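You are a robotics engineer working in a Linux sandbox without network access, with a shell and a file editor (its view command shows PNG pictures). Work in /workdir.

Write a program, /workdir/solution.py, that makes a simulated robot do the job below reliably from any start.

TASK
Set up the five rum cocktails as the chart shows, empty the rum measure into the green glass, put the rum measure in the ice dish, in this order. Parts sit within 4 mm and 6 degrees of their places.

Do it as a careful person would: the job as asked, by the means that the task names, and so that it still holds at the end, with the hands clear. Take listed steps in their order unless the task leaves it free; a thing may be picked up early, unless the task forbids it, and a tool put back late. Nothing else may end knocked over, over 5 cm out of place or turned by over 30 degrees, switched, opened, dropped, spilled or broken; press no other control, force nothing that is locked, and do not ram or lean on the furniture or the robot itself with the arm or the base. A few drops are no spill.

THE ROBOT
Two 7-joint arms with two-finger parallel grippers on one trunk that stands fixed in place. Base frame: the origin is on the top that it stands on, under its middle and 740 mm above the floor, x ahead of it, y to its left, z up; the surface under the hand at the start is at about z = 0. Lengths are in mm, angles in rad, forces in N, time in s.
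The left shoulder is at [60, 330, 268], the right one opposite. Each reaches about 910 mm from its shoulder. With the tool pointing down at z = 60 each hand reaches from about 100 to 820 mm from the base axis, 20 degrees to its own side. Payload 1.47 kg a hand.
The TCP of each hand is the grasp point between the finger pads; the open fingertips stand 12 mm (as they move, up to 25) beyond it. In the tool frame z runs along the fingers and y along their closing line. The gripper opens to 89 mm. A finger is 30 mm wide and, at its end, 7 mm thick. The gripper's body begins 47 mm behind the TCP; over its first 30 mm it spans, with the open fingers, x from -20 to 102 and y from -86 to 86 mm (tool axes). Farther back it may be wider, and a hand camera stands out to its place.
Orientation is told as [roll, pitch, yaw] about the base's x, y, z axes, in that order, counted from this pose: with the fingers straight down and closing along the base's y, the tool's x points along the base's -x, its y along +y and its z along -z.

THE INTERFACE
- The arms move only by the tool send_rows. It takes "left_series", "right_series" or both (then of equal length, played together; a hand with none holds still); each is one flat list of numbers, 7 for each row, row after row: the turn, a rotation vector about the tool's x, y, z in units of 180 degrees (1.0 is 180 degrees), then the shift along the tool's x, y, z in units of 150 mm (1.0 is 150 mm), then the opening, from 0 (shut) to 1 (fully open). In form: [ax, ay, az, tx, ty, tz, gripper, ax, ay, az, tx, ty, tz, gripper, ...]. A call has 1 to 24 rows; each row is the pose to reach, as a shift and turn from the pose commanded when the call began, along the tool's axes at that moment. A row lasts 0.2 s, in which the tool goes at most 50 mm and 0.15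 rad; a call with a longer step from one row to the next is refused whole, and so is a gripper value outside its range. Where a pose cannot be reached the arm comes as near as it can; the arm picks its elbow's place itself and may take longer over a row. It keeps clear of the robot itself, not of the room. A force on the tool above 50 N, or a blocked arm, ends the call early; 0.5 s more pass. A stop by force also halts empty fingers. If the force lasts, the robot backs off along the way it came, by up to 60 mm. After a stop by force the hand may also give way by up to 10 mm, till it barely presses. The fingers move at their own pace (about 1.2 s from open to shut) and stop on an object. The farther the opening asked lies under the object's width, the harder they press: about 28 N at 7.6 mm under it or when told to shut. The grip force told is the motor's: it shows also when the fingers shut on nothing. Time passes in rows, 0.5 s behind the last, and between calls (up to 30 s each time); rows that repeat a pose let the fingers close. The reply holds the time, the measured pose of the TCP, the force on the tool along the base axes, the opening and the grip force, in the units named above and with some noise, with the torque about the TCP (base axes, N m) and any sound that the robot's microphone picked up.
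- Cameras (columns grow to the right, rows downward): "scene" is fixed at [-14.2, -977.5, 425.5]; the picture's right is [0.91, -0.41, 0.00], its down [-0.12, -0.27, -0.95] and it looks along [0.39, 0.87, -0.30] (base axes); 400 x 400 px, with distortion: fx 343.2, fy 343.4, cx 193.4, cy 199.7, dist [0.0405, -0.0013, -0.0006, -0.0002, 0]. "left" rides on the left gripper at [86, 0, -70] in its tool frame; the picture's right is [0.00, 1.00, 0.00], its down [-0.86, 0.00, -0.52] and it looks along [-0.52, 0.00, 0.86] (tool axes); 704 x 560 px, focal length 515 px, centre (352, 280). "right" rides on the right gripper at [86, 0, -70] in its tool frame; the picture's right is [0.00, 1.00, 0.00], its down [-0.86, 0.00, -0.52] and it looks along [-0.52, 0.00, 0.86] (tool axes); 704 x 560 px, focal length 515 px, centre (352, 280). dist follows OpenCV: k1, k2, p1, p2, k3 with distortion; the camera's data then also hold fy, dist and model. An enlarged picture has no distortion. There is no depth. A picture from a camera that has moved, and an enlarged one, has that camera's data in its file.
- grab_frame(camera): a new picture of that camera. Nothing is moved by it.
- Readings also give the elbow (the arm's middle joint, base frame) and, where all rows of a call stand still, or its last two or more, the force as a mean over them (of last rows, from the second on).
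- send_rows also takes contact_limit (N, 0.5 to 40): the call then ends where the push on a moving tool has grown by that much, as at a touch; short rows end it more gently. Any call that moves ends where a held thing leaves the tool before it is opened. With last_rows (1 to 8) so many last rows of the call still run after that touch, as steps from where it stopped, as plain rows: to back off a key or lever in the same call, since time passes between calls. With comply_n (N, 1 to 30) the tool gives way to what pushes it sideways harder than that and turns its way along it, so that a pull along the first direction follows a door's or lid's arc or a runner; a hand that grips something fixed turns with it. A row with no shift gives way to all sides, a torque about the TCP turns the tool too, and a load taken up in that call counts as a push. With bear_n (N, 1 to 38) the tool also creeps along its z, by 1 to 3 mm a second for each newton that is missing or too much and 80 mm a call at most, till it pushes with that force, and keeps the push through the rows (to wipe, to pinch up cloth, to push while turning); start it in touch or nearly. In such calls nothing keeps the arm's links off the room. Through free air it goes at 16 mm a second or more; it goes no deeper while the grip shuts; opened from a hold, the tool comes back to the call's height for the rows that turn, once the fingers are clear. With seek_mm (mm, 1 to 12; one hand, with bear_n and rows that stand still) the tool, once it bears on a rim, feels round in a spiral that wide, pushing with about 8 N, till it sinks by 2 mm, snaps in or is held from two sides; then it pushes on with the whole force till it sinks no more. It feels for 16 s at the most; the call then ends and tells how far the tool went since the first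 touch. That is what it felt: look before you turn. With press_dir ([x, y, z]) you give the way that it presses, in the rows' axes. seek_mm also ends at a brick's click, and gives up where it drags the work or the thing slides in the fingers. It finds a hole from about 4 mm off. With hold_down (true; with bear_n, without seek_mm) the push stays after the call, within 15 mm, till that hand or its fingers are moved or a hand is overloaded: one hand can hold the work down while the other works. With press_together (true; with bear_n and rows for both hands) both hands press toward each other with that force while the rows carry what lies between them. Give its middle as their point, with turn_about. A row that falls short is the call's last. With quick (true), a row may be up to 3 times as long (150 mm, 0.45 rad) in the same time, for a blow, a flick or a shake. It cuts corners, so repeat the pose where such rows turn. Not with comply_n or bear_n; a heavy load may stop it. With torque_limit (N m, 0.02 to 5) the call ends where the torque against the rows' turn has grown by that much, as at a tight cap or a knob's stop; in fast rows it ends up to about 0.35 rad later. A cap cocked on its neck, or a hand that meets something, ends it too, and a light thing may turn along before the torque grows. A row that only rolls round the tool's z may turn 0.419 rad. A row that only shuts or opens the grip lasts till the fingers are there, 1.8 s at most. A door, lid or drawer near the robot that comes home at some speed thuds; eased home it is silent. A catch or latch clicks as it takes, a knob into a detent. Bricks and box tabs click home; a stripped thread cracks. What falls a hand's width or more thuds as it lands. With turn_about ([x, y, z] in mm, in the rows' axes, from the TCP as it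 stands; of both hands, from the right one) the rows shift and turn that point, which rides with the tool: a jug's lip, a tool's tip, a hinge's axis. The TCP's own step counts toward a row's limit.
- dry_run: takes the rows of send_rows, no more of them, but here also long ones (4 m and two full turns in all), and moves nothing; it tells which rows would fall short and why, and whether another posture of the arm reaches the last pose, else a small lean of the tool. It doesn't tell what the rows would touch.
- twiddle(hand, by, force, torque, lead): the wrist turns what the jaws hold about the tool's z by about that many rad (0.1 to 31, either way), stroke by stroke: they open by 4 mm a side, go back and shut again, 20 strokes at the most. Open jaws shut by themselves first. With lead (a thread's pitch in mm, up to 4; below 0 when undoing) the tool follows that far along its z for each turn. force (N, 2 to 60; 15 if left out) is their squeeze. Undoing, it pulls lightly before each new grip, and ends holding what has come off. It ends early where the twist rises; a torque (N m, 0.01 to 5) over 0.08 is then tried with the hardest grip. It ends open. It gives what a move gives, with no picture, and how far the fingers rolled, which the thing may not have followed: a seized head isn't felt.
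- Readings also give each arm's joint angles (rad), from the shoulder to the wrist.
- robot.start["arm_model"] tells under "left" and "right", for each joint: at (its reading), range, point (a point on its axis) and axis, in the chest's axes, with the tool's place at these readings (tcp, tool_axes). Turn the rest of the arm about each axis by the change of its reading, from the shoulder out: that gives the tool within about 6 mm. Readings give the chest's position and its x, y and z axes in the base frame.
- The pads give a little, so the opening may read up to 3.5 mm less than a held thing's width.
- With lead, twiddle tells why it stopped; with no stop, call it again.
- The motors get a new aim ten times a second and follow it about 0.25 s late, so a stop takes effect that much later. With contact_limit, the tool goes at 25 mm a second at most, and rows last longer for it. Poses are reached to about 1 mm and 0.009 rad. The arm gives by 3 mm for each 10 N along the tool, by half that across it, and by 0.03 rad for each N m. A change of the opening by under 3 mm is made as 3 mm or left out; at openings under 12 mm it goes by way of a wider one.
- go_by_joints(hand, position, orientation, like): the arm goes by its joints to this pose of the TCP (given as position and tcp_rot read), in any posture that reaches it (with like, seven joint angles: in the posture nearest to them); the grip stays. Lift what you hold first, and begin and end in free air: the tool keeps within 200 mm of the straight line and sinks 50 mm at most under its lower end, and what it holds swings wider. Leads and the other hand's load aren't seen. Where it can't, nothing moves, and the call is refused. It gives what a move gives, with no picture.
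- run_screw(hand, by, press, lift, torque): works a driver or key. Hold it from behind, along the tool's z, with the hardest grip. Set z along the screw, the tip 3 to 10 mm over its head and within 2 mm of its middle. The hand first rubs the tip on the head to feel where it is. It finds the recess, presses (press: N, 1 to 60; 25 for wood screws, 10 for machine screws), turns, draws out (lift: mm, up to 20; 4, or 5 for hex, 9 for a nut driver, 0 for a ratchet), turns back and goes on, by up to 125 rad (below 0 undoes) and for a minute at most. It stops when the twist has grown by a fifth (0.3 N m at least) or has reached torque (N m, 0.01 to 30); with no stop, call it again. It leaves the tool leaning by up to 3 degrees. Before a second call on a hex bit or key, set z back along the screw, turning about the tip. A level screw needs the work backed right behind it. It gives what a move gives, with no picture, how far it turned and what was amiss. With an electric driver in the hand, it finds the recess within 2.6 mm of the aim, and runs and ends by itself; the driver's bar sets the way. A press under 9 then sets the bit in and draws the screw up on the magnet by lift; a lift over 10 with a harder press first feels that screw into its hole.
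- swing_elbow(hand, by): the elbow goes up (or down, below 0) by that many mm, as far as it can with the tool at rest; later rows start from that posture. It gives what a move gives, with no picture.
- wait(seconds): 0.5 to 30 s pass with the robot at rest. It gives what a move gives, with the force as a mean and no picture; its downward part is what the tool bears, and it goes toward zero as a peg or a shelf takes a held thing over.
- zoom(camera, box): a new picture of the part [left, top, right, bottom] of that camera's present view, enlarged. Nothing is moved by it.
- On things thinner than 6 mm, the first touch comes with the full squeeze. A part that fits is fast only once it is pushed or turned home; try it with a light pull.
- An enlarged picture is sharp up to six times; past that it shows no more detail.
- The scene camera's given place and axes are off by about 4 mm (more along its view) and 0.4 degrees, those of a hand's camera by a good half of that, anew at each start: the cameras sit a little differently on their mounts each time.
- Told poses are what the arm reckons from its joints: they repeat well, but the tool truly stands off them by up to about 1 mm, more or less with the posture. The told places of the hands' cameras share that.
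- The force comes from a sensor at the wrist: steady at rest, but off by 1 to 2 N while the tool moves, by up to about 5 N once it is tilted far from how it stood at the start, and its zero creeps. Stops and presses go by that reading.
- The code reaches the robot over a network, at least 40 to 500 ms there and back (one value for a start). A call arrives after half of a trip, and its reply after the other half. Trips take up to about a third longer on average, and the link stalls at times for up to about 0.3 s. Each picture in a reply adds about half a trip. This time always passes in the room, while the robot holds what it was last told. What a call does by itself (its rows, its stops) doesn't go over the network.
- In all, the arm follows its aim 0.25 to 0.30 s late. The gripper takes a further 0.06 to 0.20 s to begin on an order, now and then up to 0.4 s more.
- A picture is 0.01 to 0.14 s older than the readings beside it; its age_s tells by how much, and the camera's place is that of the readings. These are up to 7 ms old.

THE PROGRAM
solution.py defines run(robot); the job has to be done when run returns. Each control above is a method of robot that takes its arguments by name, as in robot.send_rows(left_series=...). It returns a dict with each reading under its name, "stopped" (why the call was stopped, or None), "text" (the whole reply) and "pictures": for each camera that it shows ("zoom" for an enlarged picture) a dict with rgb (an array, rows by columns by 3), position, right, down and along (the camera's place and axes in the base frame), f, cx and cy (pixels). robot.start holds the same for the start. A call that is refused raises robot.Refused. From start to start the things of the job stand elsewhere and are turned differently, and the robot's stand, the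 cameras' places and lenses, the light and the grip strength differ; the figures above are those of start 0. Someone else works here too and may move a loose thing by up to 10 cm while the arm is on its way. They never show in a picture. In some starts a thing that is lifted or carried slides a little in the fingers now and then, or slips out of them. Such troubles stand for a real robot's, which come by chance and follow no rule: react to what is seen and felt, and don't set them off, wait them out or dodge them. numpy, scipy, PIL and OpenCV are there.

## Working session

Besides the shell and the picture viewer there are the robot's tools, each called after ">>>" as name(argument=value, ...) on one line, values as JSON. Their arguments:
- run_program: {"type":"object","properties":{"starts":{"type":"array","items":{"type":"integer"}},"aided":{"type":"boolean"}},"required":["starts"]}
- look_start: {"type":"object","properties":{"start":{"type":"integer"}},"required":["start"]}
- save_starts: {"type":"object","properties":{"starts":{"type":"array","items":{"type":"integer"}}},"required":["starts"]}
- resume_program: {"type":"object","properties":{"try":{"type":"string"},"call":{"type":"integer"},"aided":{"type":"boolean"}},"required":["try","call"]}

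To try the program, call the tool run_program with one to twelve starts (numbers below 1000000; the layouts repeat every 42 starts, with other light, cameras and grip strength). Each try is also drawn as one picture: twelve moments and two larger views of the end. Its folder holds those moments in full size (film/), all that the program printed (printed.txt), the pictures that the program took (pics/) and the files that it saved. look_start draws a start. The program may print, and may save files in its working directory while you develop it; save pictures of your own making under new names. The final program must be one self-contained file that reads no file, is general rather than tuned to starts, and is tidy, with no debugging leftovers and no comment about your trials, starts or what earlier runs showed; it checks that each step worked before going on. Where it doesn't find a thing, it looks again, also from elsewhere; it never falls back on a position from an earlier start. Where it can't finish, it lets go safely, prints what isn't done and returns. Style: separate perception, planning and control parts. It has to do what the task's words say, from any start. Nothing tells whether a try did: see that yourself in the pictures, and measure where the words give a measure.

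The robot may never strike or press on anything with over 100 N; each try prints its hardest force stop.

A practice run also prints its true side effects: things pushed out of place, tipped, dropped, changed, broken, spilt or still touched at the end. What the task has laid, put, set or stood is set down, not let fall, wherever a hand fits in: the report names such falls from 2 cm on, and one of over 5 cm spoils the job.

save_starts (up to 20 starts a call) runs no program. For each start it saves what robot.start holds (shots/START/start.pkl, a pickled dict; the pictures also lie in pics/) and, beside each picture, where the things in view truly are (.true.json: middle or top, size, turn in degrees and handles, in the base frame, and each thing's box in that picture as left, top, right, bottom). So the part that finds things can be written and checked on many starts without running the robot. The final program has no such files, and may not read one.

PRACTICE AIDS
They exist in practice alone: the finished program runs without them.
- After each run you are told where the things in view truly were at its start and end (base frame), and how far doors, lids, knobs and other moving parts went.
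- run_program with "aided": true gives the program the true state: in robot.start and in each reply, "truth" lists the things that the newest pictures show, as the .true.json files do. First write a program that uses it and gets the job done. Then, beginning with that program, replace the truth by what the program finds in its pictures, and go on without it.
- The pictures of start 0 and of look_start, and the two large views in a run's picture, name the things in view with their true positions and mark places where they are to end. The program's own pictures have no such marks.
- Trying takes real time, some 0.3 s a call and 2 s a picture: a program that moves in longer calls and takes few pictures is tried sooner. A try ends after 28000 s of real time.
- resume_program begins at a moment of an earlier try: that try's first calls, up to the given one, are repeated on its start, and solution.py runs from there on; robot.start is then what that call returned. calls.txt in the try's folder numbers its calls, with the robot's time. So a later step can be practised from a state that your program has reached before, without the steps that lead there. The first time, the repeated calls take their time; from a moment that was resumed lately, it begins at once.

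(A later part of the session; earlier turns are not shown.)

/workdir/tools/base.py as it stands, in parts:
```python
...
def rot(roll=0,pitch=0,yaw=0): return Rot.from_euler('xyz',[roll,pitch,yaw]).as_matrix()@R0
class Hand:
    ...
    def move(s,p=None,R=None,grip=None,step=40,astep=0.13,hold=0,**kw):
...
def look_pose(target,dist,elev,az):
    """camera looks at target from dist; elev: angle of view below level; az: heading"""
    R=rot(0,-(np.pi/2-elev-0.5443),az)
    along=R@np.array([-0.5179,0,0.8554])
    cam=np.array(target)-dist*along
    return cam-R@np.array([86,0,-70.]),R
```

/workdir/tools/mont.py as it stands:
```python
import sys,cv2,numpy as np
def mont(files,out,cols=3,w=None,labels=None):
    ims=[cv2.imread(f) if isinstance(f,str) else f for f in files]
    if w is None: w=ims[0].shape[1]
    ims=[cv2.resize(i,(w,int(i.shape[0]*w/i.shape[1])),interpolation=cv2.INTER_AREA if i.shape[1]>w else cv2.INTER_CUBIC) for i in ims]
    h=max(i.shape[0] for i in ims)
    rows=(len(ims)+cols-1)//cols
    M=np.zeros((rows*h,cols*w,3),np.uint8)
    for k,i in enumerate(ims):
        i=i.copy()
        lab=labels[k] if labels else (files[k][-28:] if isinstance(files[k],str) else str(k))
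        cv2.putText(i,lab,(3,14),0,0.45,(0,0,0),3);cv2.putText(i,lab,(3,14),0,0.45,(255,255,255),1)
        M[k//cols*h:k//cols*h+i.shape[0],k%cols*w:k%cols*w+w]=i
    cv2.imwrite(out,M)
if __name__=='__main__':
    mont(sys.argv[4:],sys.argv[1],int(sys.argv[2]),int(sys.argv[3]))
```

>>> run_program(starts=[0], aided=true)

```text
start 0: the program ran to its end; ended at 29 s after 21 calls; force stops 0; side effects: none; picture: runs/005_start0/film.png
truly, at the start (base frame, mm): tasting board middle [219.0, -27.0, 11.0], turned 75.0 degrees; green glass middle [454.0, -157.0, 41.0], turned 34.0 degrees; ice block middle [280.0, 376.0, 20.0], turned -34.0 degrees; lime wheel middle [288.0, -374.0, 27.0], turned -101.0 degrees; blue glass middle [505.0, 218.0, 41.0], turned -179.0 degrees; ice block middle [334.0, 351.0, 20.0], turned -27.0 degrees; lime wheel middle [221.0, -361.0, 27.0], turned -101.0 degrees; orange glass middle [448.0, -40.0, 41.0], turned -144.0 degrees; ice block middle [305.0, 431.0, 20.0], turned -20.0 degrees; orange wheel middle [355.0, -388.0, 33.0], turned -101.0 degrees; yellow glass middle [421.0, -493.0, 41.0], turned -10.0 degrees; pineapple wedge middle [255.0, -368.0, 27.0], turned -101.0 degrees; red glass middle [388.0, 103.0, 41.0], turned -96.0 degrees; lemon wheel middle [321.0, -381.0, 30.0], turned -101.0 degrees; rum measure middle [416.0, 219.0, 28.0], turned -91.0 degrees; dish top [320.0, 391.0, 4.0], turned -25.0 degrees
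truly, at the end (base frame, mm): tasting board middle [219.0, -27.0, 11.0], turned 75.0 degrees; green glass middle [454.0, -157.0, 41.0], turned 34.0 degrees; ice block middle [280.0, 376.0, 20.0], turned -34.0 degrees; lime wheel middle [288.0, -374.0, 27.0], turned -101.0 degrees; lime wheel middle [221.0, -361.0, 27.0], turned -101.0 degrees; orange glass middle [448.0, -40.0, 41.0], turned -144.0 degrees; ice block middle [305.0, 431.0, 20.0], turned -20.0 degrees; orange wheel middle [355.0, -388.0, 33.0], turned -101.0 degrees; yellow glass middle [421.0, -493.0, 41.0], turned -10.0 degrees; pineapple wedge middle [255.0, -368.0, 27.0], turned -101.0 degrees; red glass middle [388.0, 103.0, 41.0], turned -96.0 degrees; lemon wheel middle [321.0, -381.0, 30.0], turned -101.0 degrees; garnish rack middle [288.0, -374.0, 9.0], turned -101.0 degrees; leaflet middle [663.0, -346.0, 133.0], turned -91.0 degrees
{'name': 'lime wheel', 'centre': [221.0, -361.0, 27.0], 'size': [44.0, 7.0, 43.0], 'yaw': -101.0, 'tilt': 0, 'foot_top_z': [5.0, 48.0]}, {'name': 'orange glass', 'centre': [448.0, -40.0, 41.0], 'size': [58.0, 58.0, 82.0], 'yaw': -144.0, 'tilt': 0, 'foot_top_z': [0.0, 82.0]}, {'name': 'ice block', 'centre': [305.0, 431.0, 20.0], 'size': [31.0, 31.0, 31.0], 'yaw': -20.0, 'tilt': 0, 'foot_top_z': [4.0, 35.0]}, {'name': 'orange wheel', 'centre': [355.0, -388.0, 33.0], 'size': [56.0, 7.0, 55.0], 'yaw': -101.0, 'tilt': 0, 'foot_top_z': [5.0, 60.0]}, {'name': 'yellow glass', 'centre': [421.0, -493.0, 41.0], 'size': [58.0, 58.0, 82.0], 'yaw': -10.0, 'tilt': 0, 'foot_top_z': [0.0, 82.0]}, {'name': 'pineapple wedge', 'centre': [255.0, -368.0, 27.0], 'size': [50.0, 7.0, 44.0], 'yaw': -101.0, 'tilt': 0, 'foot_top_z': [5.0, 49.0]}, {'name': 'red glass', 'centre': [388.0, 103.0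, 41.0], 'size': [58.0, 58.0, 82.0], 'yaw': -96.0, 'tilt': 0, 'foot_top_z': [0.0, 82.0]}, {'name': 'lemon wheel', 'centre': [321.0, -381.0, 30.0], 'size': [50.0, 7.0, 49.0], 'yaw': -101.0, 'tilt': 0, 'foot_top_z': [5.0, 54.0]}, {'name': 'rum measure', 'centre': [416.0, 219.0, 28.0], 'size': [43.0, 42.0, 56.0], 'yaw': -91.0, 'tilt': 0, 'foot_top_z': [0.0, 56.0]}, {'name': 'dish', 'top': [320.0, 391.0, 4.0], 'size': [129.0, 129.0], 'yaw': -25.0}]
time: 1.7
left_position: [387.8, 52.3, 333.0]
left_tcp_rot: [0.0, 0.0, 0.0]
left_contact_force: [-0.1, 0.0, 0.1]
left_moment: [0.01, -0.01, 0.0]
left_width: 88.8
left_finger_force: 0.1
left_joint angles: [0.66, -0.168, 0.04, 1.92, 0.007, 1.389, -2.445]
left_elbow: [61.0, 327.0, 565.9]
right_position: [329.5, -380.3, 330.3]
right_tcp_rot: [0.002, 0.0, 0.002]
right_contact_force: [0.0, 0.1, -0.3]
right_moment: [-0.01, 0.01, 0.0]
right_width: 88.8
right_finger_force: 0.0
right_joint angles: [0.941, -1.011, -0.637, 2.302, -0.534, 1.723, -2.667]
right_elbow: [-47.9, -531.0, 460.0]
right joints allow a turn about the tool's z of: [6.283, -1.396]
chest position: [0.0, 0.2, 268.1]
chest axes: [[1.0, -0.0001, 0.0], [0.0001, 1.0, 0.0], [0.0, 0.0, 1.0]] dict_keys([])
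chart ['left'] taken
leaf ['right'] taken
leaf ['zoom'] 2.80 times; it has an f, cx and cy of its own
leaf ['zoom'] 2.80 times; it has an f, cx and cy of its own
leaf ['zoom'] 2.80 times; it has an f, cx and cy of its own
leaf ['zoom'] 2.80 times; it has an f, cx and cy of its own
rack ['right'] taken
rack ['right'] taken
rack ['right'] taken
ice ['left'] taken
measure ['left'] taken
board ['left'] taken
```

```bash
cd /workdir; ls runs/005_start0 runs/005_start0/pics; cat runs/005_start0/calls.txt | cut -c1-200; python3 tools/mont.py tmp/a.jpg 3 660 $(ls runs/005_start0/pics/*.png | sed -n 4,9p);python3 tools/mont.py tmp/b.jpg 3 660 $(ls runs/005_start0/pics/*.png | sed -n 10,15p)
```

```text
runs/005_start0:
calls.txt
film
film.png
pics
printed.txt
solution.py

runs/005_start0/pics:
000_left.json
000_left.png
000_right.json
000_right.png
000_scene.json
000_scene.png
003_left.json
003_left.png
006_right.json
006_right.png
007_zoom.json
007_zoom.png
008_zoom.json
008_zoom.png
009_zoom.json
009_zoom.png
010_zoom.json
010_zoom.png
013_right.json
013_right.png
015_right.json
015_right.png
018_right.json
018_right.png
020_left.json
020_left.png
023_left.json
023_left.png
025_left.json
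025_left.png
1 1.7 s send_rows
2 3.6 s send_rows
3 4.0 s grab_frame
4 6.0 s send_rows
5 6.6 s grab_frame
6 7.2 s zoom
7 7.9 s zoom
8 8.5 s zoom
9 9.2 s zoom
10 11.7 s send_rows
11 12.1 s grab_frame
12 14.3 s send_rows
13 14.9 s grab_frame
14 17.8 s send_rows
15 18.3 s grab_frame
16 21.4 s send_rows
17 21.8 s grab_frame
18 25.0 s send_rows
19 25.4 s grab_frame
20 28.4 s send_rows
21 28.9 s grab_frame
```

View /workdir/runs/005_start0/film.png

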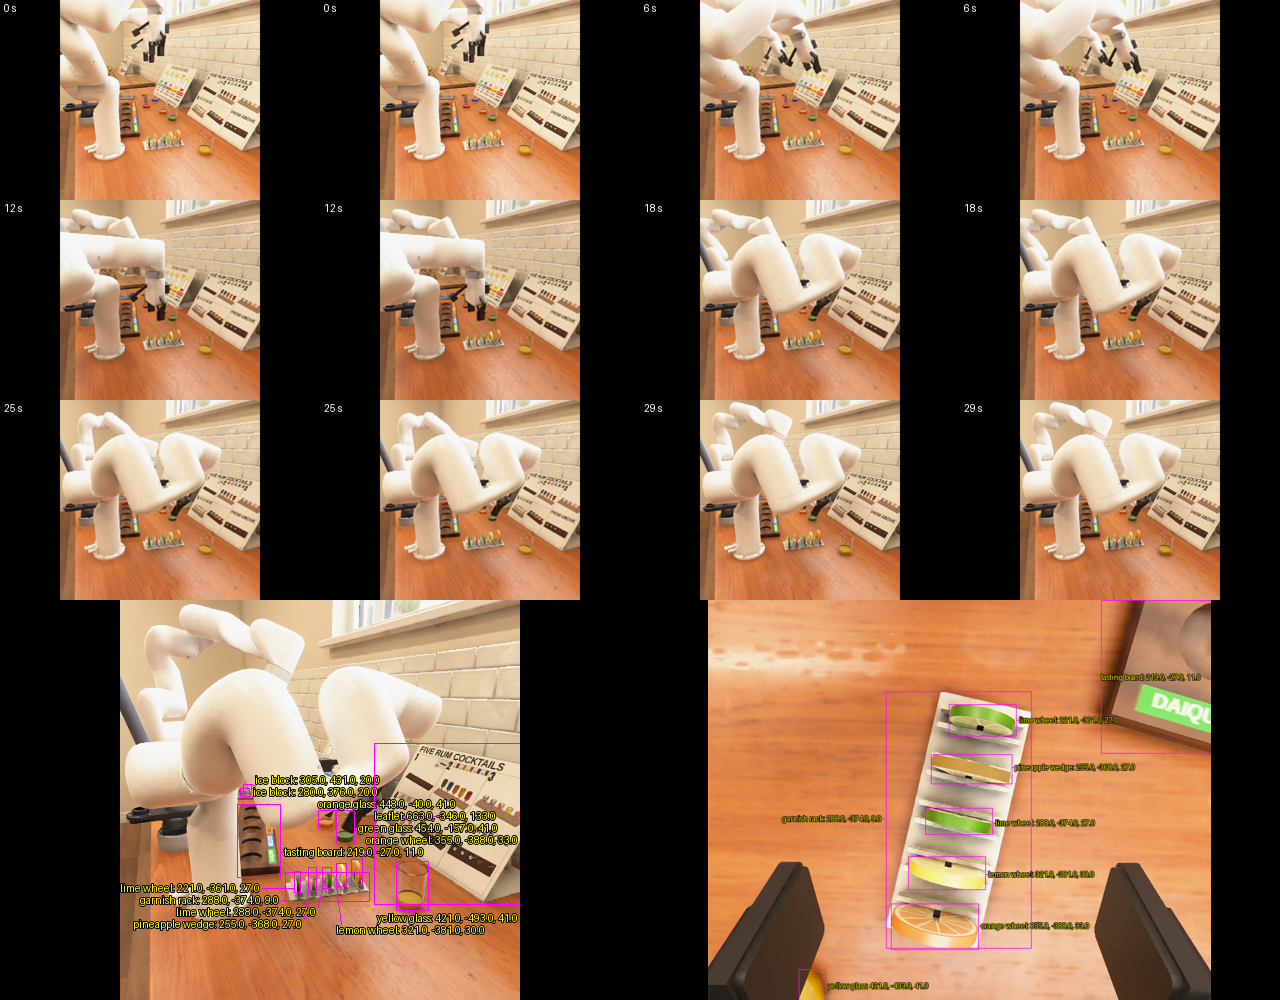

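View /workdir/tmp/a.jpg

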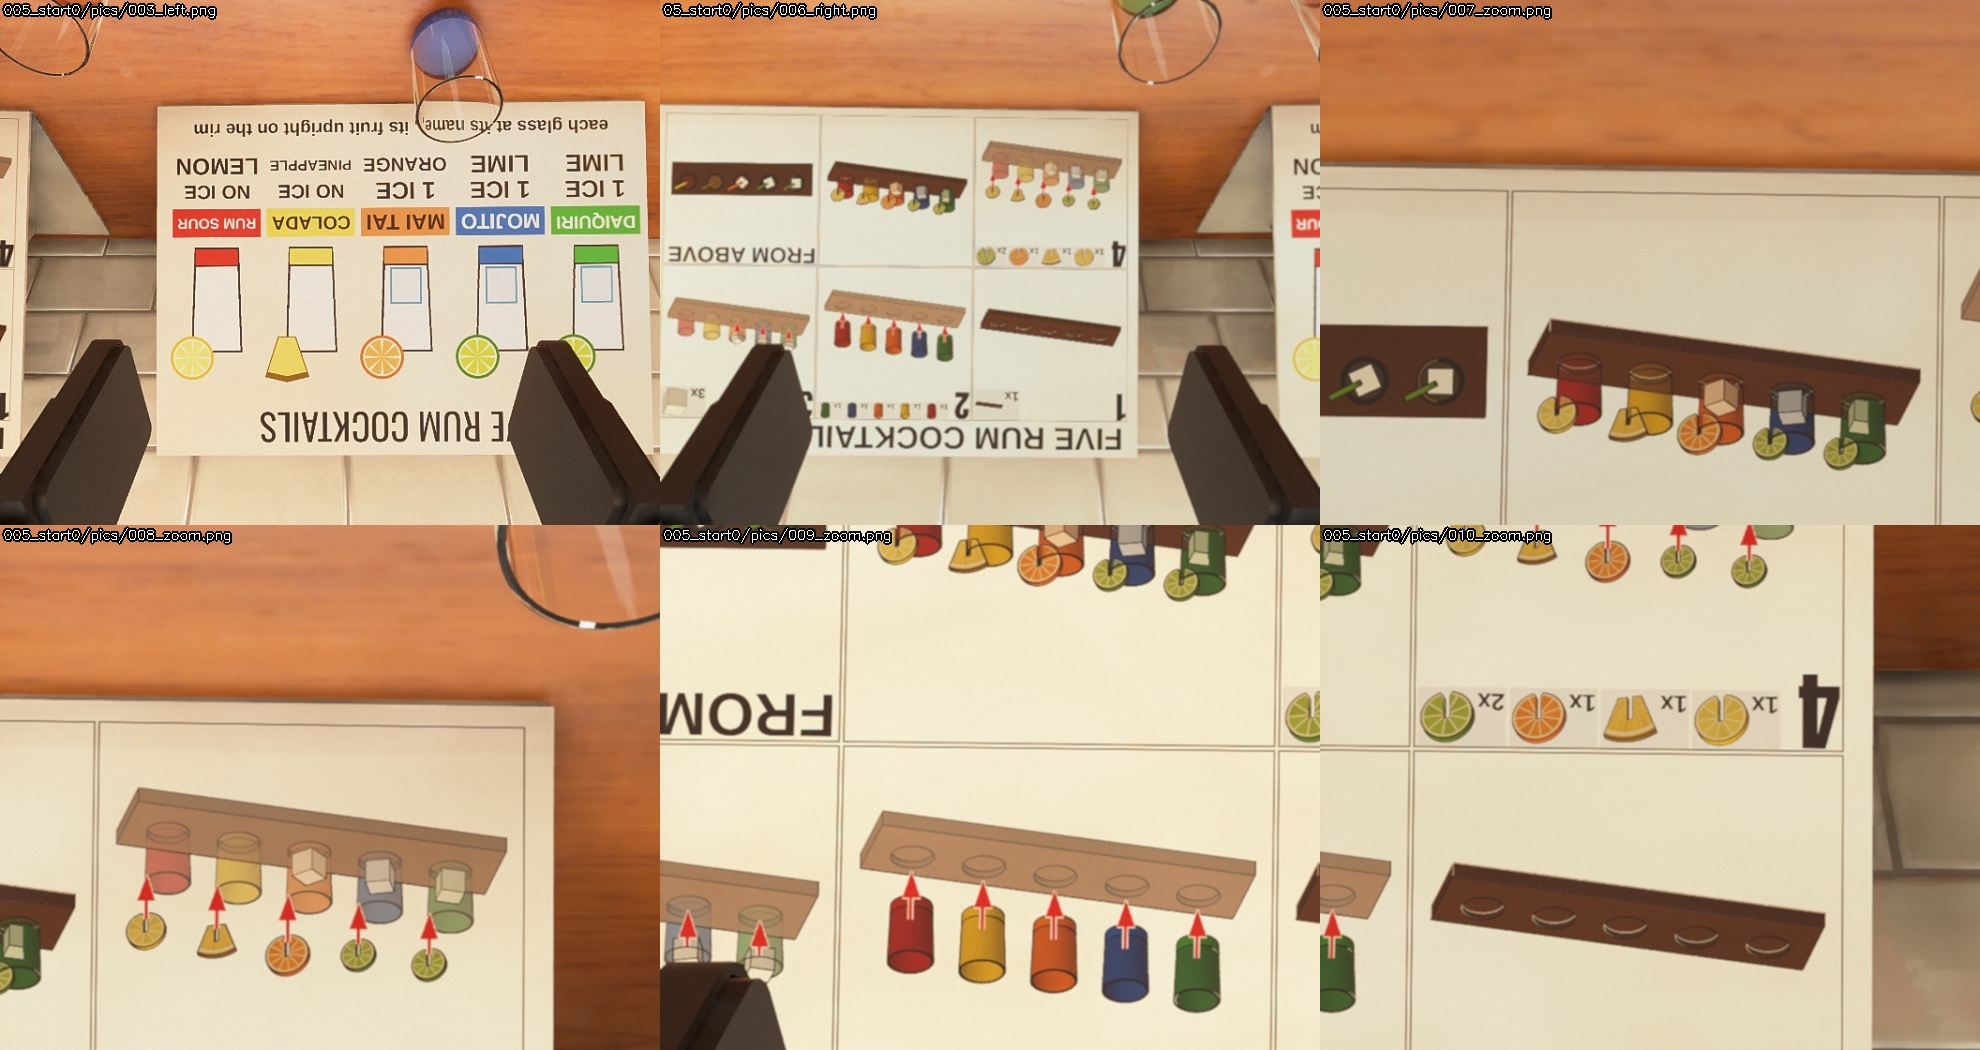

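View /workdir/tmp/b.jpg

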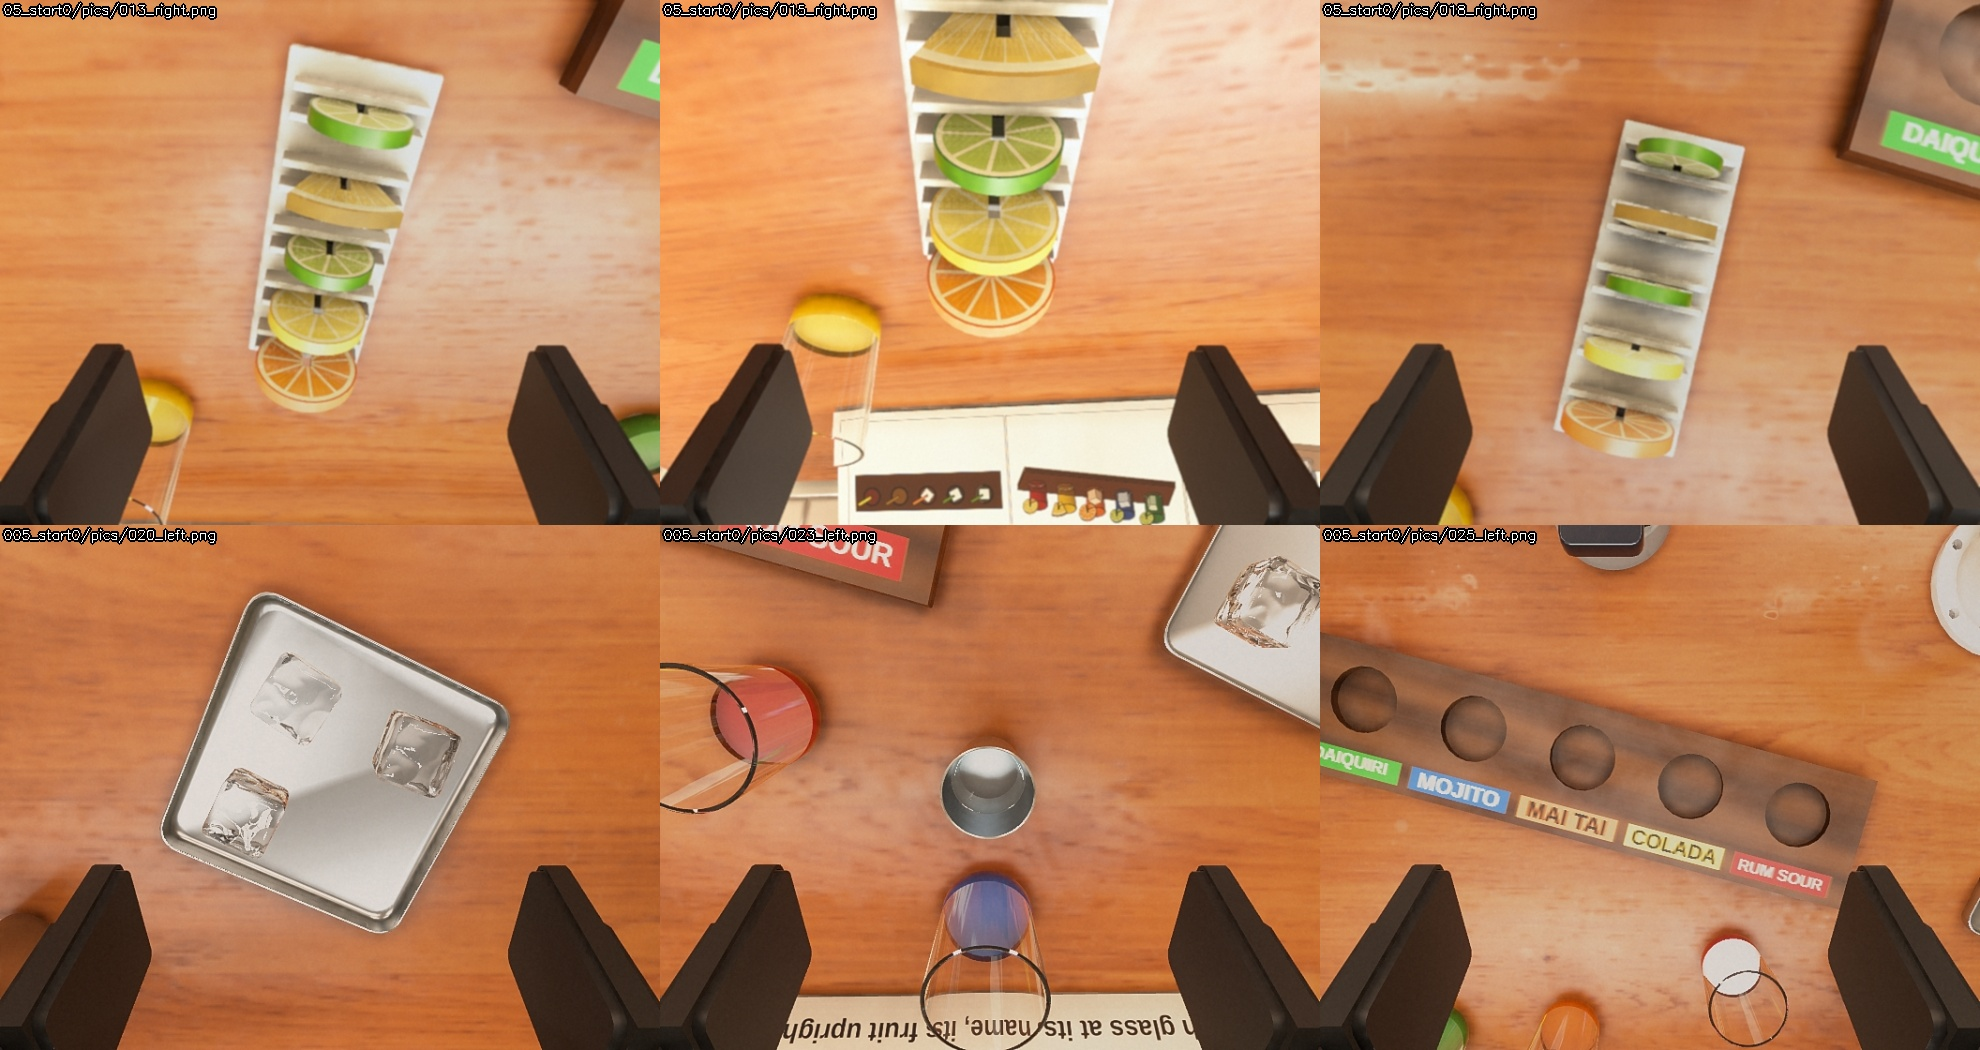

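```bash
cd /workdir; python3 - <<'E'
import json,glob,numpy as np
seen={}
for f in sorted(glob.glob('/workdir/shots/*/pics/*.true.json')):
    for t in json.load(open(f))['things']:
        seen.setdefault(t['name'],[]).append(t)
for n,L in seen.items():
    print(n,len(L),{(tuple(t['size']),t.get('tilt'),tuple(t.get('foot_top_z',[]))) for t in L},set(k for t in L for k in t))
for n in ['leaflet','recipe chart','recipe card']:
    if n in seen: print(n,{(tuple(t['centre']),t['yaw']) for t in seen[n]})
def things(s):
    T={}
    for c in ['scene','left','right']:
        for t in json.load(open(f'/workdir/shots/{s}/pics/000_{c}.true.json'))['things']:
            T[(t['name'],tuple(t.get('centre',t.get('top'))))]=t
    return list(T.values())
for s in range(42):
    T=things(s)
    o=[t for t in T if t['name']=='orange wheel'][0]
    a=np.radians(o['yaw']);u=np.array([np.cos(a),np.sin(a)]);v=np.array([-u[1],u[0]])
    fr=sorted([(round((np.array(t['centre'][:2])-o['centre'][:2])@v),round((np.array(t['centre'][:2])-o['centre'][:2])@u),t['name'][:3],t['yaw']-o['yaw'],t['tilt']) for t in T if 'whe' in t['name'] or 'wedge' in t['name']])
    d=[t for t in T if t['name']=='dish']
    ic=[]
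    if d:
        d=d[0];a=np.radians(d['yaw']);u=np.array([np.cos(a),np.sin(a)]);v=np.array([-u[1],u[0]])
        ic=sorted([(round((np.array(t['centre'][:2])-d['top'][:2])@u),round((np.array(t['centre'][:2])-d['top'][:2])@v),round((t['yaw']-d['yaw']+180)%360-180)) for t in T if t['name']=='ice block'])
    if s<16: print(s,fr,ic)
E
cat tools/base.py > solution.py; cat >> solution.py <<'E'
def run(robot):
    L=Hand(robot,'left');Rr=Hand(robot,'right')
    def proj(pic,P):
        d=np.array(P)-pic['position'];z=d@pic['along']
        return pic['cx']+pic['f']*d@pic['right']/z,pic['cy']+pic['f']*d@pic['down']/z
    def shot(h,P=None,w=60):
        r=robot.grab_frame(camera=h.side)
        if P is not None:
            u,v=proj(r['pictures'][h.side],P)
            robot.zoom(camera=h.side,box=[int(u-w),int(v-w*.8),int(u+w),int(v+w*.8)])
    Rr.move([330,-380,330])
    Rr.move(*look_pose([610,-440,70],220,0.5,0));shot(Rr,[610,-440,70],150)
    Rr.move([330,-380,330],rot())
    Rr.move(*look_pose([421,-493,45],260,0.25,-0.5));shot(Rr,[421,-493,45],130)
    Rr.move([330,-380,330],rot())
    Rr.move(*look_pose([355,-388,25],190,0.9,np.pi/2-0.19));shot(Rr,[290,-375,25],200)
    Rr.move([330,-380,330],rot())
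    L.move([400,300,300])
    L.move(*look_pose([416,219,40],200,0.9,-0.6));shot(L,[416,219,30],100)
    L.move([400,300,300],rot())
    L.move(*look_pose([265,147,20],200,0.9,0));shot(L,[265,147,20],100)
    L.move([400,300,300],rot())
    for g in [0.7,0.35,0.1,0.0]:
        r=L.move(grip=g);print(r['text']);shot(L)
    print(robot.dry_run(left_series=[0,0,0.9,0,0,0,1, 0,0,0.9,0,-6,0,1]))
E
```

```text
tasting board 141 {((480.0, 112.0, 22.0), 0, (0.0, 22.0))} {'yaw', 'centre', 'name', 'box', 'foot_top_z', 'size', 'tilt'}
green glass 132 {((58.0, 58.0, 82.0), 0, (0.0, 82.0))} {'yaw', 'centre', 'name', 'box', 'foot_top_z', 'size', 'tilt'}
ice block 390 {((31.0, 31.0, 31.0), 0, (4.0, 35.0))} {'yaw', 'centre', 'name', 'box', 'foot_top_z', 'size', 'tilt'}
lime wheel 261 {((44.0, 7.0, 43.0), 0, (5.0, 48.0))} {'yaw', 'centre', 'name', 'box', 'foot_top_z', 'size', 'tilt'}
blue glass 141 {((58.0, 58.0, 82.0), 0, (0.0, 82.0))} {'yaw', 'centre', 'name', 'box', 'foot_top_z', 'size', 'tilt'}
orange glass 138 {((58.0, 58.0, 82.0), 0, (0.0, 82.0))} {'yaw', 'centre', 'name', 'box', 'foot_top_z', 'size', 'tilt'}
orange wheel 141 {((56.0, 7.0, 55.0), 0, (5.0, 60.0))} {'yaw', 'centre', 'name', 'box', 'foot_top_z', 'size', 'tilt'}
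yellow glass 138 {((58.0, 58.0, 82.0), 0, (0.0, 82.0))} {'yaw', 'centre', 'name', 'box', 'foot_top_z', 'size', 'tilt'}
pineapple wedge 129 {((50.0, 7.0, 44.0), 0, (5.0, 49.0))} {'yaw', 'centre', 'name', 'box', 'foot_top_z', 'size', 'tilt'}
red glass 141 {((58.0, 58.0, 82.0), 0, (0.0, 82.0))} {'yaw', 'centre', 'name', 'box', 'foot_top_z', 'size', 'tilt'}
lemon wheel 141 {((50.0, 7.0, 49.0), 0, (5.0, 54.0))} {'yaw', 'centre', 'name', 'box', 'foot_top_z', 'size', 'tilt'}
rum measure 138 {((43.0, 42.0, 56.0), 0, (0.0, 56.0))} {'yaw', 'centre', 'name', 'box', 'foot_top_z', 'size', 'tilt'}
dish 123 {((129.0, 129.0), None, ())} {'top', 'yaw', 'size', 'name'}
ice dish 9 {((135.0, 135.0, 14.0), 0, (0.0, 14.0))} {'yaw', 'centre', 'name', 'box', 'foot_top_z', 'size', 'tilt'}
leaflet 18 {((420.0, 193.0, 265.0), 0, (0.0, 265.0))} {'yaw', 'centre', 'name', 'box', 'foot_top_z', 'size', 'tilt'}
recipe chart 24 {((420.0, 193.0, 265.0), 0, (0.0, 265.0))} {'yaw', 'centre', 'name', 'box', 'foot_top_z', 'size', 'tilt'}
garnish rack 15 {((68.0, 176.0, 17.0), 0, (0.0, 17.0))} {'yaw', 'centre', 'name', 'box', 'foot_top_z', 'size', 'tilt'}
leaflet {((639.0, -288.0, 133.0), -97.0), ((657.0, -192.0, 133.0), -90.0), ((599.0, -452.0, 133.0), -86.0), ((637.0, -39.0, 133.0), -87.0), ((643.0, -291.0, 133.0), -84.0), ((608.0, -261.0, 133.0), -89.0)}
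recipe chart {((641.0, 298.0, 133.0), -91.0), ((652.0, 253.0, 133.0), -91.0), ((662.0, 134.0, 133.0), -90.0), ((661.0, 171.0, 133.0), -91.0), ((659.0, 216.0, 133.0), -89.0), ((654.0, 189.0, 133.0), -93.0), ((643.0, 127.0, 133.0), -91.0), ((644.0, 122.0, 133.0), -92.0)}
0 [(-137, -1, 'lim', 0.0, 0), (-102, -1, 'pin', 0.0, 0), (-68, -1, 'lim', 0.0, 0), (-35, 0, 'lem', 0.0, 0), (0, 0, 'ora', 0.0, 0)] [(-30, -30, -9), (-30, 30, 5), (30, -30, -2)]
1 [(-136, 1, 'lim', 0.0, 0), (-102, 0, 'pin', 0.0, 0), (-68, 0, 'lim', 0.0, 0), (-34, 0, 'lem', 0.0, 0), (0, 0, 'ora', 0.0, 0)] [(-31, 29, 5), (-30, -31, -9), (30, -30, -2)]
2 [(-102, -1, 'pin', 0.0, 0), (-68, -1, 'lim', 0.0, 0), (-34, 0, 'lem', 0.0, 0), (0, 0, 'ora', 0.0, 0)] [(-31, -29, -9), (-30, 31, 5), (29, -30, -2)]
3 [(-136, -1, 'lim', 0.0, 0), (-102, 0, 'pin', 0.0, 0), (-68, 0, 'lim', 0.0, 0), (-34, 0, 'lem', 0.0, 0), (0, 0, 'ora', 0.0, 0)] [(-29, -30, -9), (-29, 30, 5), (30, -30, -2)]
4 [(-136, 0, 'lim', 0.0, 0), (-102, 0, 'pin', 0.0, 0), (-68, 0, 'lim', 0.0, 0), (-34, 0, 'lem', 0.0, 0), (0, 0, 'ora', 0.0, 0)] [(-29, -30, -9), (-29, 29, 5), (30, -30, -2)]
5 [(-136, 0, 'lim', 0.0, 0), (-102, 0, 'pin', 0.0, 0), (-68, -1, 'lim', 0.0, 0), (-34, 0, 'lem', 0.0, 0), (0, 0, 'ora', 0.0, 0)] [(-30, -31, -9), (-30, 29, 5)]
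6 [(-68, 0, 'lim', 0.0, 0), (-34, 0, 'lem', 0.0, 0), (0, 0, 'ora', 0.0, 0)] [(-30, -30, -9), (-30, 30, 5), (31, -29, -2)]
7 [(-68, 0, 'lim', 0.0, 0), (-34, 0, 'lem', 0.0, 0), (0, 0, 'ora', 0.0, 0)] [(-30, 29, 5), (-29, -31, -9), (30, -30, -2)]
8 [(-135, -2, 'lim', 0.0, 0), (-102, -2, 'pin', 0.0, 0), (-68, -1, 'lim', 0.0, 0), (-34, 0, 'lem', 0.0, 0), (0, 0, 'ora', 0.0, 0)] [(-30, -30, -9), (-30, 30, 5), (30, -29, -2)]
9 [(-136, -2, 'lim', 0.0, 0), (-102, -1, 'pin', 0.0, 0), (-67, -1, 'lim', 0.0, 0), (-34, 0, 'lem', 0.0, 0), (0, 0, 'ora', 0.0, 0)] [(-31, 31, 5), (-30, -29, -9), (30, -30, -2)]
10 [(-136, 1, 'lim', 0.0, 0), (-102, 0, 'pin', 0.0, 0), (-68, 1, 'lim', 0.0, 0), (-34, 0, 'lem', 0.0, 0), (0, 0, 'ora', 0.0, 0)] [(-31, 29, 5), (-30, -31, -9), (30, -30, -2)]
11 [(-136, 1, 'lim', 0.0, 0), (-102, 0, 'pin', 0.0, 0), (-68, 0, 'lim', 0.0, 0), (-34, -1, 'lem', 0.0, 0), (0, 0, 'ora', 0.0, 0)] [(-30, 30, 5), (-29, -30, -9), (31, -30, -2)]
12 [(-68, -1, 'lim', 0.0, 0), (-34, 0, 'lem', 0.0, 0), (0, 0, 'ora', 0.0, 0)] [(-30, -30, -9), (-30, 30, 5), (30, -30, -2)]
13 [(-136, 0, 'lim', 0.0, 0), (-102, 0, 'pin', 0.0, 0), (-68, 0, 'lim', 0.0, 0), (-34, 0, 'lem', 0.0, 0), (0, 0, 'ora', 0.0, 0)] [(-30, -30, -9), (-30, 30, 5), (29, -30, -2)]
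14 [(-102, 0, 'pin', 0.0, 0), (-68, 0, 'lim', 0.0, 0), (-33, 0, 'lem', 0.0, 0), (0, 0, 'ora', 0.0, 0)] [(-30, -30, -9), (-29, 30, 5), (30, -31, -2)]
15 [(-136, 0, 'lim', 0.0, 0), (-101, -1, 'pin', 0.0, 0), (-68, 0, 'lim', 0.0, 0), (-34, 0, 'lem', 0.0, 0), (0, 0, 'ora', 0.0, 0)] [(-30, -30, -9), (-30, 30, 5), (30, -30, -2)]
```

>>> run_program(starts=[0])

```text
start 0: the program crashed; ended at 19 s after 12 calls; force stops 0; side effects: none; picture: runs/006_start0/film.png
truly, at the start (base frame, mm): tasting board middle [219.0, -27.0, 11.0], turned 75.0 degrees; green glass middle [454.0, -157.0, 41.0], turned 34.0 degrees; ice block middle [280.0, 376.0, 20.0], turned -34.0 degrees; lime wheel middle [288.0, -374.0, 27.0], turned -101.0 degrees; blue glass middle [505.0, 218.0, 41.0], turned -179.0 degrees; ice block middle [334.0, 351.0, 20.0], turned -27.0 degrees; lime wheel middle [221.0, -361.0, 27.0], turned -101.0 degrees; orange glass middle [448.0, -40.0, 41.0], turned -144.0 degrees; ice block middle [305.0, 431.0, 20.0], turned -20.0 degrees; orange wheel middle [355.0, -388.0, 33.0], turned -101.0 degrees; yellow glass middle [421.0, -493.0, 41.0], turned -10.0 degrees; pineapple wedge middle [255.0, -368.0, 27.0], turned -101.0 degrees; red glass middle [388.0, 103.0, 41.0], turned -96.0 degrees; lemon wheel middle [321.0, -381.0, 30.0], turned -101.0 degrees; rum measure middle [416.0, 219.0, 28.0], turned -91.0 degrees; dish top [320.0, 391.0, 4.0], turned -25.0 degrees
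truly, at the end (base frame, mm): tasting board middle [219.0, -27.0, 11.0], turned 75.0 degrees; green glass middle [454.0, -157.0, 41.0], turned 34.0 degrees; lime wheel middle [288.0, -374.0, 27.0], turned -101.0 degrees; blue glass middle [505.0, 218.0, 41.0], turned -179.0 degrees; ice block middle [334.0, 351.0, 20.0], turned -27.0 degrees; lime wheel middle [221.0, -361.0, 27.0], turned -101.0 degrees; orange glass middle [448.0, -40.0, 41.0], turned -144.0 degrees; ice block middle [305.0, 431.0, 20.0], turned -20.0 degrees; orange wheel middle [355.0, -388.0, 33.0], turned -101.0 degrees; yellow glass middle [421.0, -493.0, 41.0], turned -10.0 degrees; pineapple wedge middle [255.0, -368.0, 27.0], turned -101.0 degrees; red glass middle [388.0, 103.0, 41.0], turned -96.0 degrees; lemon wheel middle [321.0, -381.0, 30.0], turned -101.0 degrees; rum measure middle [416.0, 219.0, 28.0], turned -91.0 degrees; garnish rack middle [288.0, -374.0, 9.0], turned -101.0 degrees; leaflet middle [663.0, -346.0, 133.0], turned -91.0 degrees
Traceback (most recent call last):
  File "solution.py", line 46, in run
    Rr.move(*look_pose([355,-388,25],190,0.9,np.pi/2-0.19));shot(Rr,[290,-375,25],200)
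                                                            ~~~~^^^^^^^^^^^^^^^^^^^^^^
  File "solution.py", line 40, in shot
    robot.zoom(camera=h.side,box=[int(u-w),int(v-w*.8),int(u+w),int(v+w*.8)])
    ~~~~~~~~~~^^^^^^^^^^^^^^^^^^^^^^^^^^^^^^^^^^^^^^^^^^^^^^^^^^^^^^^^^^^^^^^
Refused: -65 is not a number from 0 to 560
```

```bash
cd /workdir; python3 - <<'E'
s=open('solution.py').read()
s=s.replace("box=[int(u-w),int(v-w*.8),int(u+w),int(v+w*.8)]","box=[max(0,int(u-w)),max(0,int(v-w*.8)),min(704,int(u+w)),min(560,int(v+w*.8))]")
s=s.replace("r=L.move(grip=g);print(r['text'])","r=L.move(grip=g);print(r['left_width'],r['left_finger_force'],r['time'])")
s=s.replace("    Rr.move(*look_pose([355,-388,25],190,0.9,np.pi/2-0.19));shot(Rr,[290,-375,25],200)\n","    Rr.move(*look_pose([221,-361,25],220,0.75,-0.19));shot(Rr,[230,-361,25],120)\n")
open('solution.py','w').write(s)
E
```

```text
(no output)
```

>>> run_program(starts=[0], aided=true)

```text
start 0: the program ran to its end; ended at 47 s after 31 calls; force stops 0; side effects: none; picture: runs/007_start0/film.png
truly, at the start (base frame, mm): tasting board middle [219.0, -27.0, 11.0], turned 75.0 degrees; green glass middle [454.0, -157.0, 41.0], turned 34.0 degrees; ice block middle [280.0, 376.0, 20.0], turned -34.0 degrees; lime wheel middle [288.0, -374.0, 27.0], turned -101.0 degrees; blue glass middle [505.0, 218.0, 41.0], turned -179.0 degrees; ice block middle [334.0, 351.0, 20.0], turned -27.0 degrees; lime wheel middle [221.0, -361.0, 27.0], turned -101.0 degrees; orange glass middle [448.0, -40.0, 41.0], turned -144.0 degrees; ice block middle [305.0, 431.0, 20.0], turned -20.0 degrees; orange wheel middle [355.0, -388.0, 33.0], turned -101.0 degrees; yellow glass middle [421.0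, -493.0, 41.0], turned -10.0 degrees; pineapple wedge middle [255.0, -368.0, 27.0], turned -101.0 degrees; red glass middle [388.0, 103.0, 41.0], turned -96.0 degrees; lemon wheel middle [321.0, -381.0, 30.0], turned -101.0 degrees; rum measure middle [416.0, 219.0, 28.0], turned -91.0 degrees; dish top [320.0, 391.0, 4.0], turned -25.0 degrees
truly, at the end (base frame, mm): tasting board middle [219.0, -27.0, 11.0], turned 75.0 degrees; green glass middle [454.0, -157.0, 41.0], turned 34.0 degrees; ice block middle [280.0, 376.0, 20.0], turned -34.0 degrees; lime wheel middle [288.0, -374.0, 27.0], turned -101.0 degrees; blue glass middle [505.0, 218.0, 41.0], turned -179.0 degrees; ice block middle [334.0, 351.0, 20.0], turned -27.0 degrees; lime wheel middle [221.0, -361.0, 27.0], turned -101.0 degrees; orange glass middle [448.0, -40.0, 41.0], turned -144.0 degrees; ice block middle [305.0, 431.0, 20.0], turned -20.0 degrees; orange wheel middle [355.0, -388.0, 33.0], turned -101.0 degrees; yellow glass middle [421.0, -493.0, 41.0], turned -10.0 degrees; pineapple wedge middle [255.0, -368.0, 27.0], turned -101.0 degrees; red glass middle [388.0, 103.0, 41.0], turned -96.0 degrees; lemon wheel middle [321.0, -381.0, 30.0], turned -101.0 degrees; rum measure middle [416.0, 219.0, 28.0], turned -91.0 degrees; dish top [320.0, 391.0, 4.0], turned -25.0 degrees
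and would fall short: row 1, 2 (row 1: the arm would meet the robot's body; short by 0.0 mm and 1.431 rad; no clear posture reaches the last pose from here)", 'left hand would fall short': "row 1, 2 (row 1: the arm would meet the robot's body; short by 0.0 mm and 1.431 rad; no clear posture reaches the last pose from here)", 'truth': [{'name': 'tasting board', 'centre': [219.0, -27.0, 11.0], 'size': [480.0, 112.0, 22.0], 'yaw': 75.0, 'tilt': 0, 'foot_top_z': [0.0, 22.0]}, {'name': 'green glass', 'centre': [454.0, -157.0, 41.0], 'size': [58.0, 58.0, 82.0], 'yaw': 34.0, 'tilt': 0, 'foot_top_z': [0.0, 82.0]}, {'name': 'ice block', 'centre': [280.0, 376.0, 20.0], 'size': [31.0, 31.0, 31.0], 'yaw': -34.0, 'tilt': 0, 'foot_top_z': [4.0, 35.0]}, {'name': 'lime wheel', 'centre': [288.0, -374.0, 27.0], 'size': [44.0, 7.0, 43.0], 'yaw': -101.0, 'tilt': 0, 'foot_top_z': [5.0, 48.0]}, {'name': 'blue glass', 'centre': [505.0, 218.0, 41.0], 'size': [58.0, 58.0, 82.0], 'yaw': -179.0, 'tilt': 0, 'foot_top_z': [0.0, 82.0]}, {'name': 'ice block', 'centre': [334.0, 351.0, 20.0], 'size': [31.0, 31.0, 31.0], 'yaw': -27.0, 'tilt': 0, 'foot_top_z': [4.0, 35.0]}, {'name': 'lime wheel', 'centre': [221.0, -361.0, 27.0], 'size': [44.0, 7.0, 43.0], 'yaw': -101.0, 'tilt': 0, 'foot_top_z': [5.0, 48.0]}, {'name': 'orange glass', 'centre': [448.0, -40.0, 41.0], 'size': [58.0, 58.0, 82.0], 'yaw': -144.0, 'tilt': 0, 'foot_top_z': [0.0, 82.0]}, {'name': 'ice block', 'centre': [305.0, 431.0, 20.0], 'size': [31.0, 31.0, 31.0], 'yaw': -20.0, 'tilt': 0, 'foot_top_z': [4.0, 35.0]}, {'name': 'orange wheel', 'centre': [355.0, -388.0, 33.0], 'size': [56.0, 7.0, 55.0], 'yaw': -101.0, 'tilt': 0, 'foot_top_z': [5.0, 60.0]}, {'name': 'yellow glass', 'centre': [421.0, -493.0, 41.0], 'size': [58.0, 58.0, 82.0], 'yaw':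 -10.0, 'tilt': 0, 'foot_top_z': [0.0, 82.0]}, {'name': 'pineapple wedge', 'centre': [255.0, -368.0, 27.0], 'size': [50.0, 7.0, 44.0], 'yaw': -101.0, 'tilt': 0, 'foot_top_z': [5.0, 49.0]}, {'name': 'red glass', 'centre': [388.0, 103.0, 41.0], 'size': [58.0, 58.0, 82.0], 'yaw': -96.0, 'tilt': 0, 'foot_top_z': [0.0, 82.0]}, {'name': 'lemon wheel', 'centre': [321.0, -381.0, 30.0], 'size': [50.0, 7.0, 49.0], 'yaw': -101.0, 'tilt': 0, 'foot_top_z': [5.0, 54.0]}, {'name': 'rum measure', 'centre': [416.0, 219.0, 28.0], 'size': [43.0, 42.0, 56.0], 'yaw': -91.0, 'tilt': 0, 'foot_top_z': [0.0, 56.0]}, {'name': 'dish', 'top': [320.0, 391.0, 4.0], 'size': [129.0, 129.0], 'yaw': -25.0}], 'pictures': {}}
```

```bash
cd /workdir; D=$(ls -d runs/* | tail -1); ls $D/pics/*.png; python3 tools/mont.py tmp/a.jpg 3 660 $D/pics/*zoom.png $(ls $D/pics/*left.png | tail -1)
```

```text
runs/007_start0/pics/000_left.png
runs/007_start0/pics/000_right.png
runs/007_start0/pics/000_scene.png
runs/007_start0/pics/003_right.png
runs/007_start0/pics/004_zoom.png
runs/007_start0/pics/008_right.png
runs/007_start0/pics/010_zoom.png
runs/007_start0/pics/014_right.png
runs/007_start0/pics/015_zoom.png
runs/007_start0/pics/020_left.png
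runs/007_start0/pics/021_zoom.png
runs/007_start0/pics/025_left.png
runs/007_start0/pics/026_zoom.png
runs/007_start0/pics/030_left.png
runs/007_start0/pics/032_left.png
runs/007_start0/pics/035_left.png
runs/007_start0/pics/037_left.png
```

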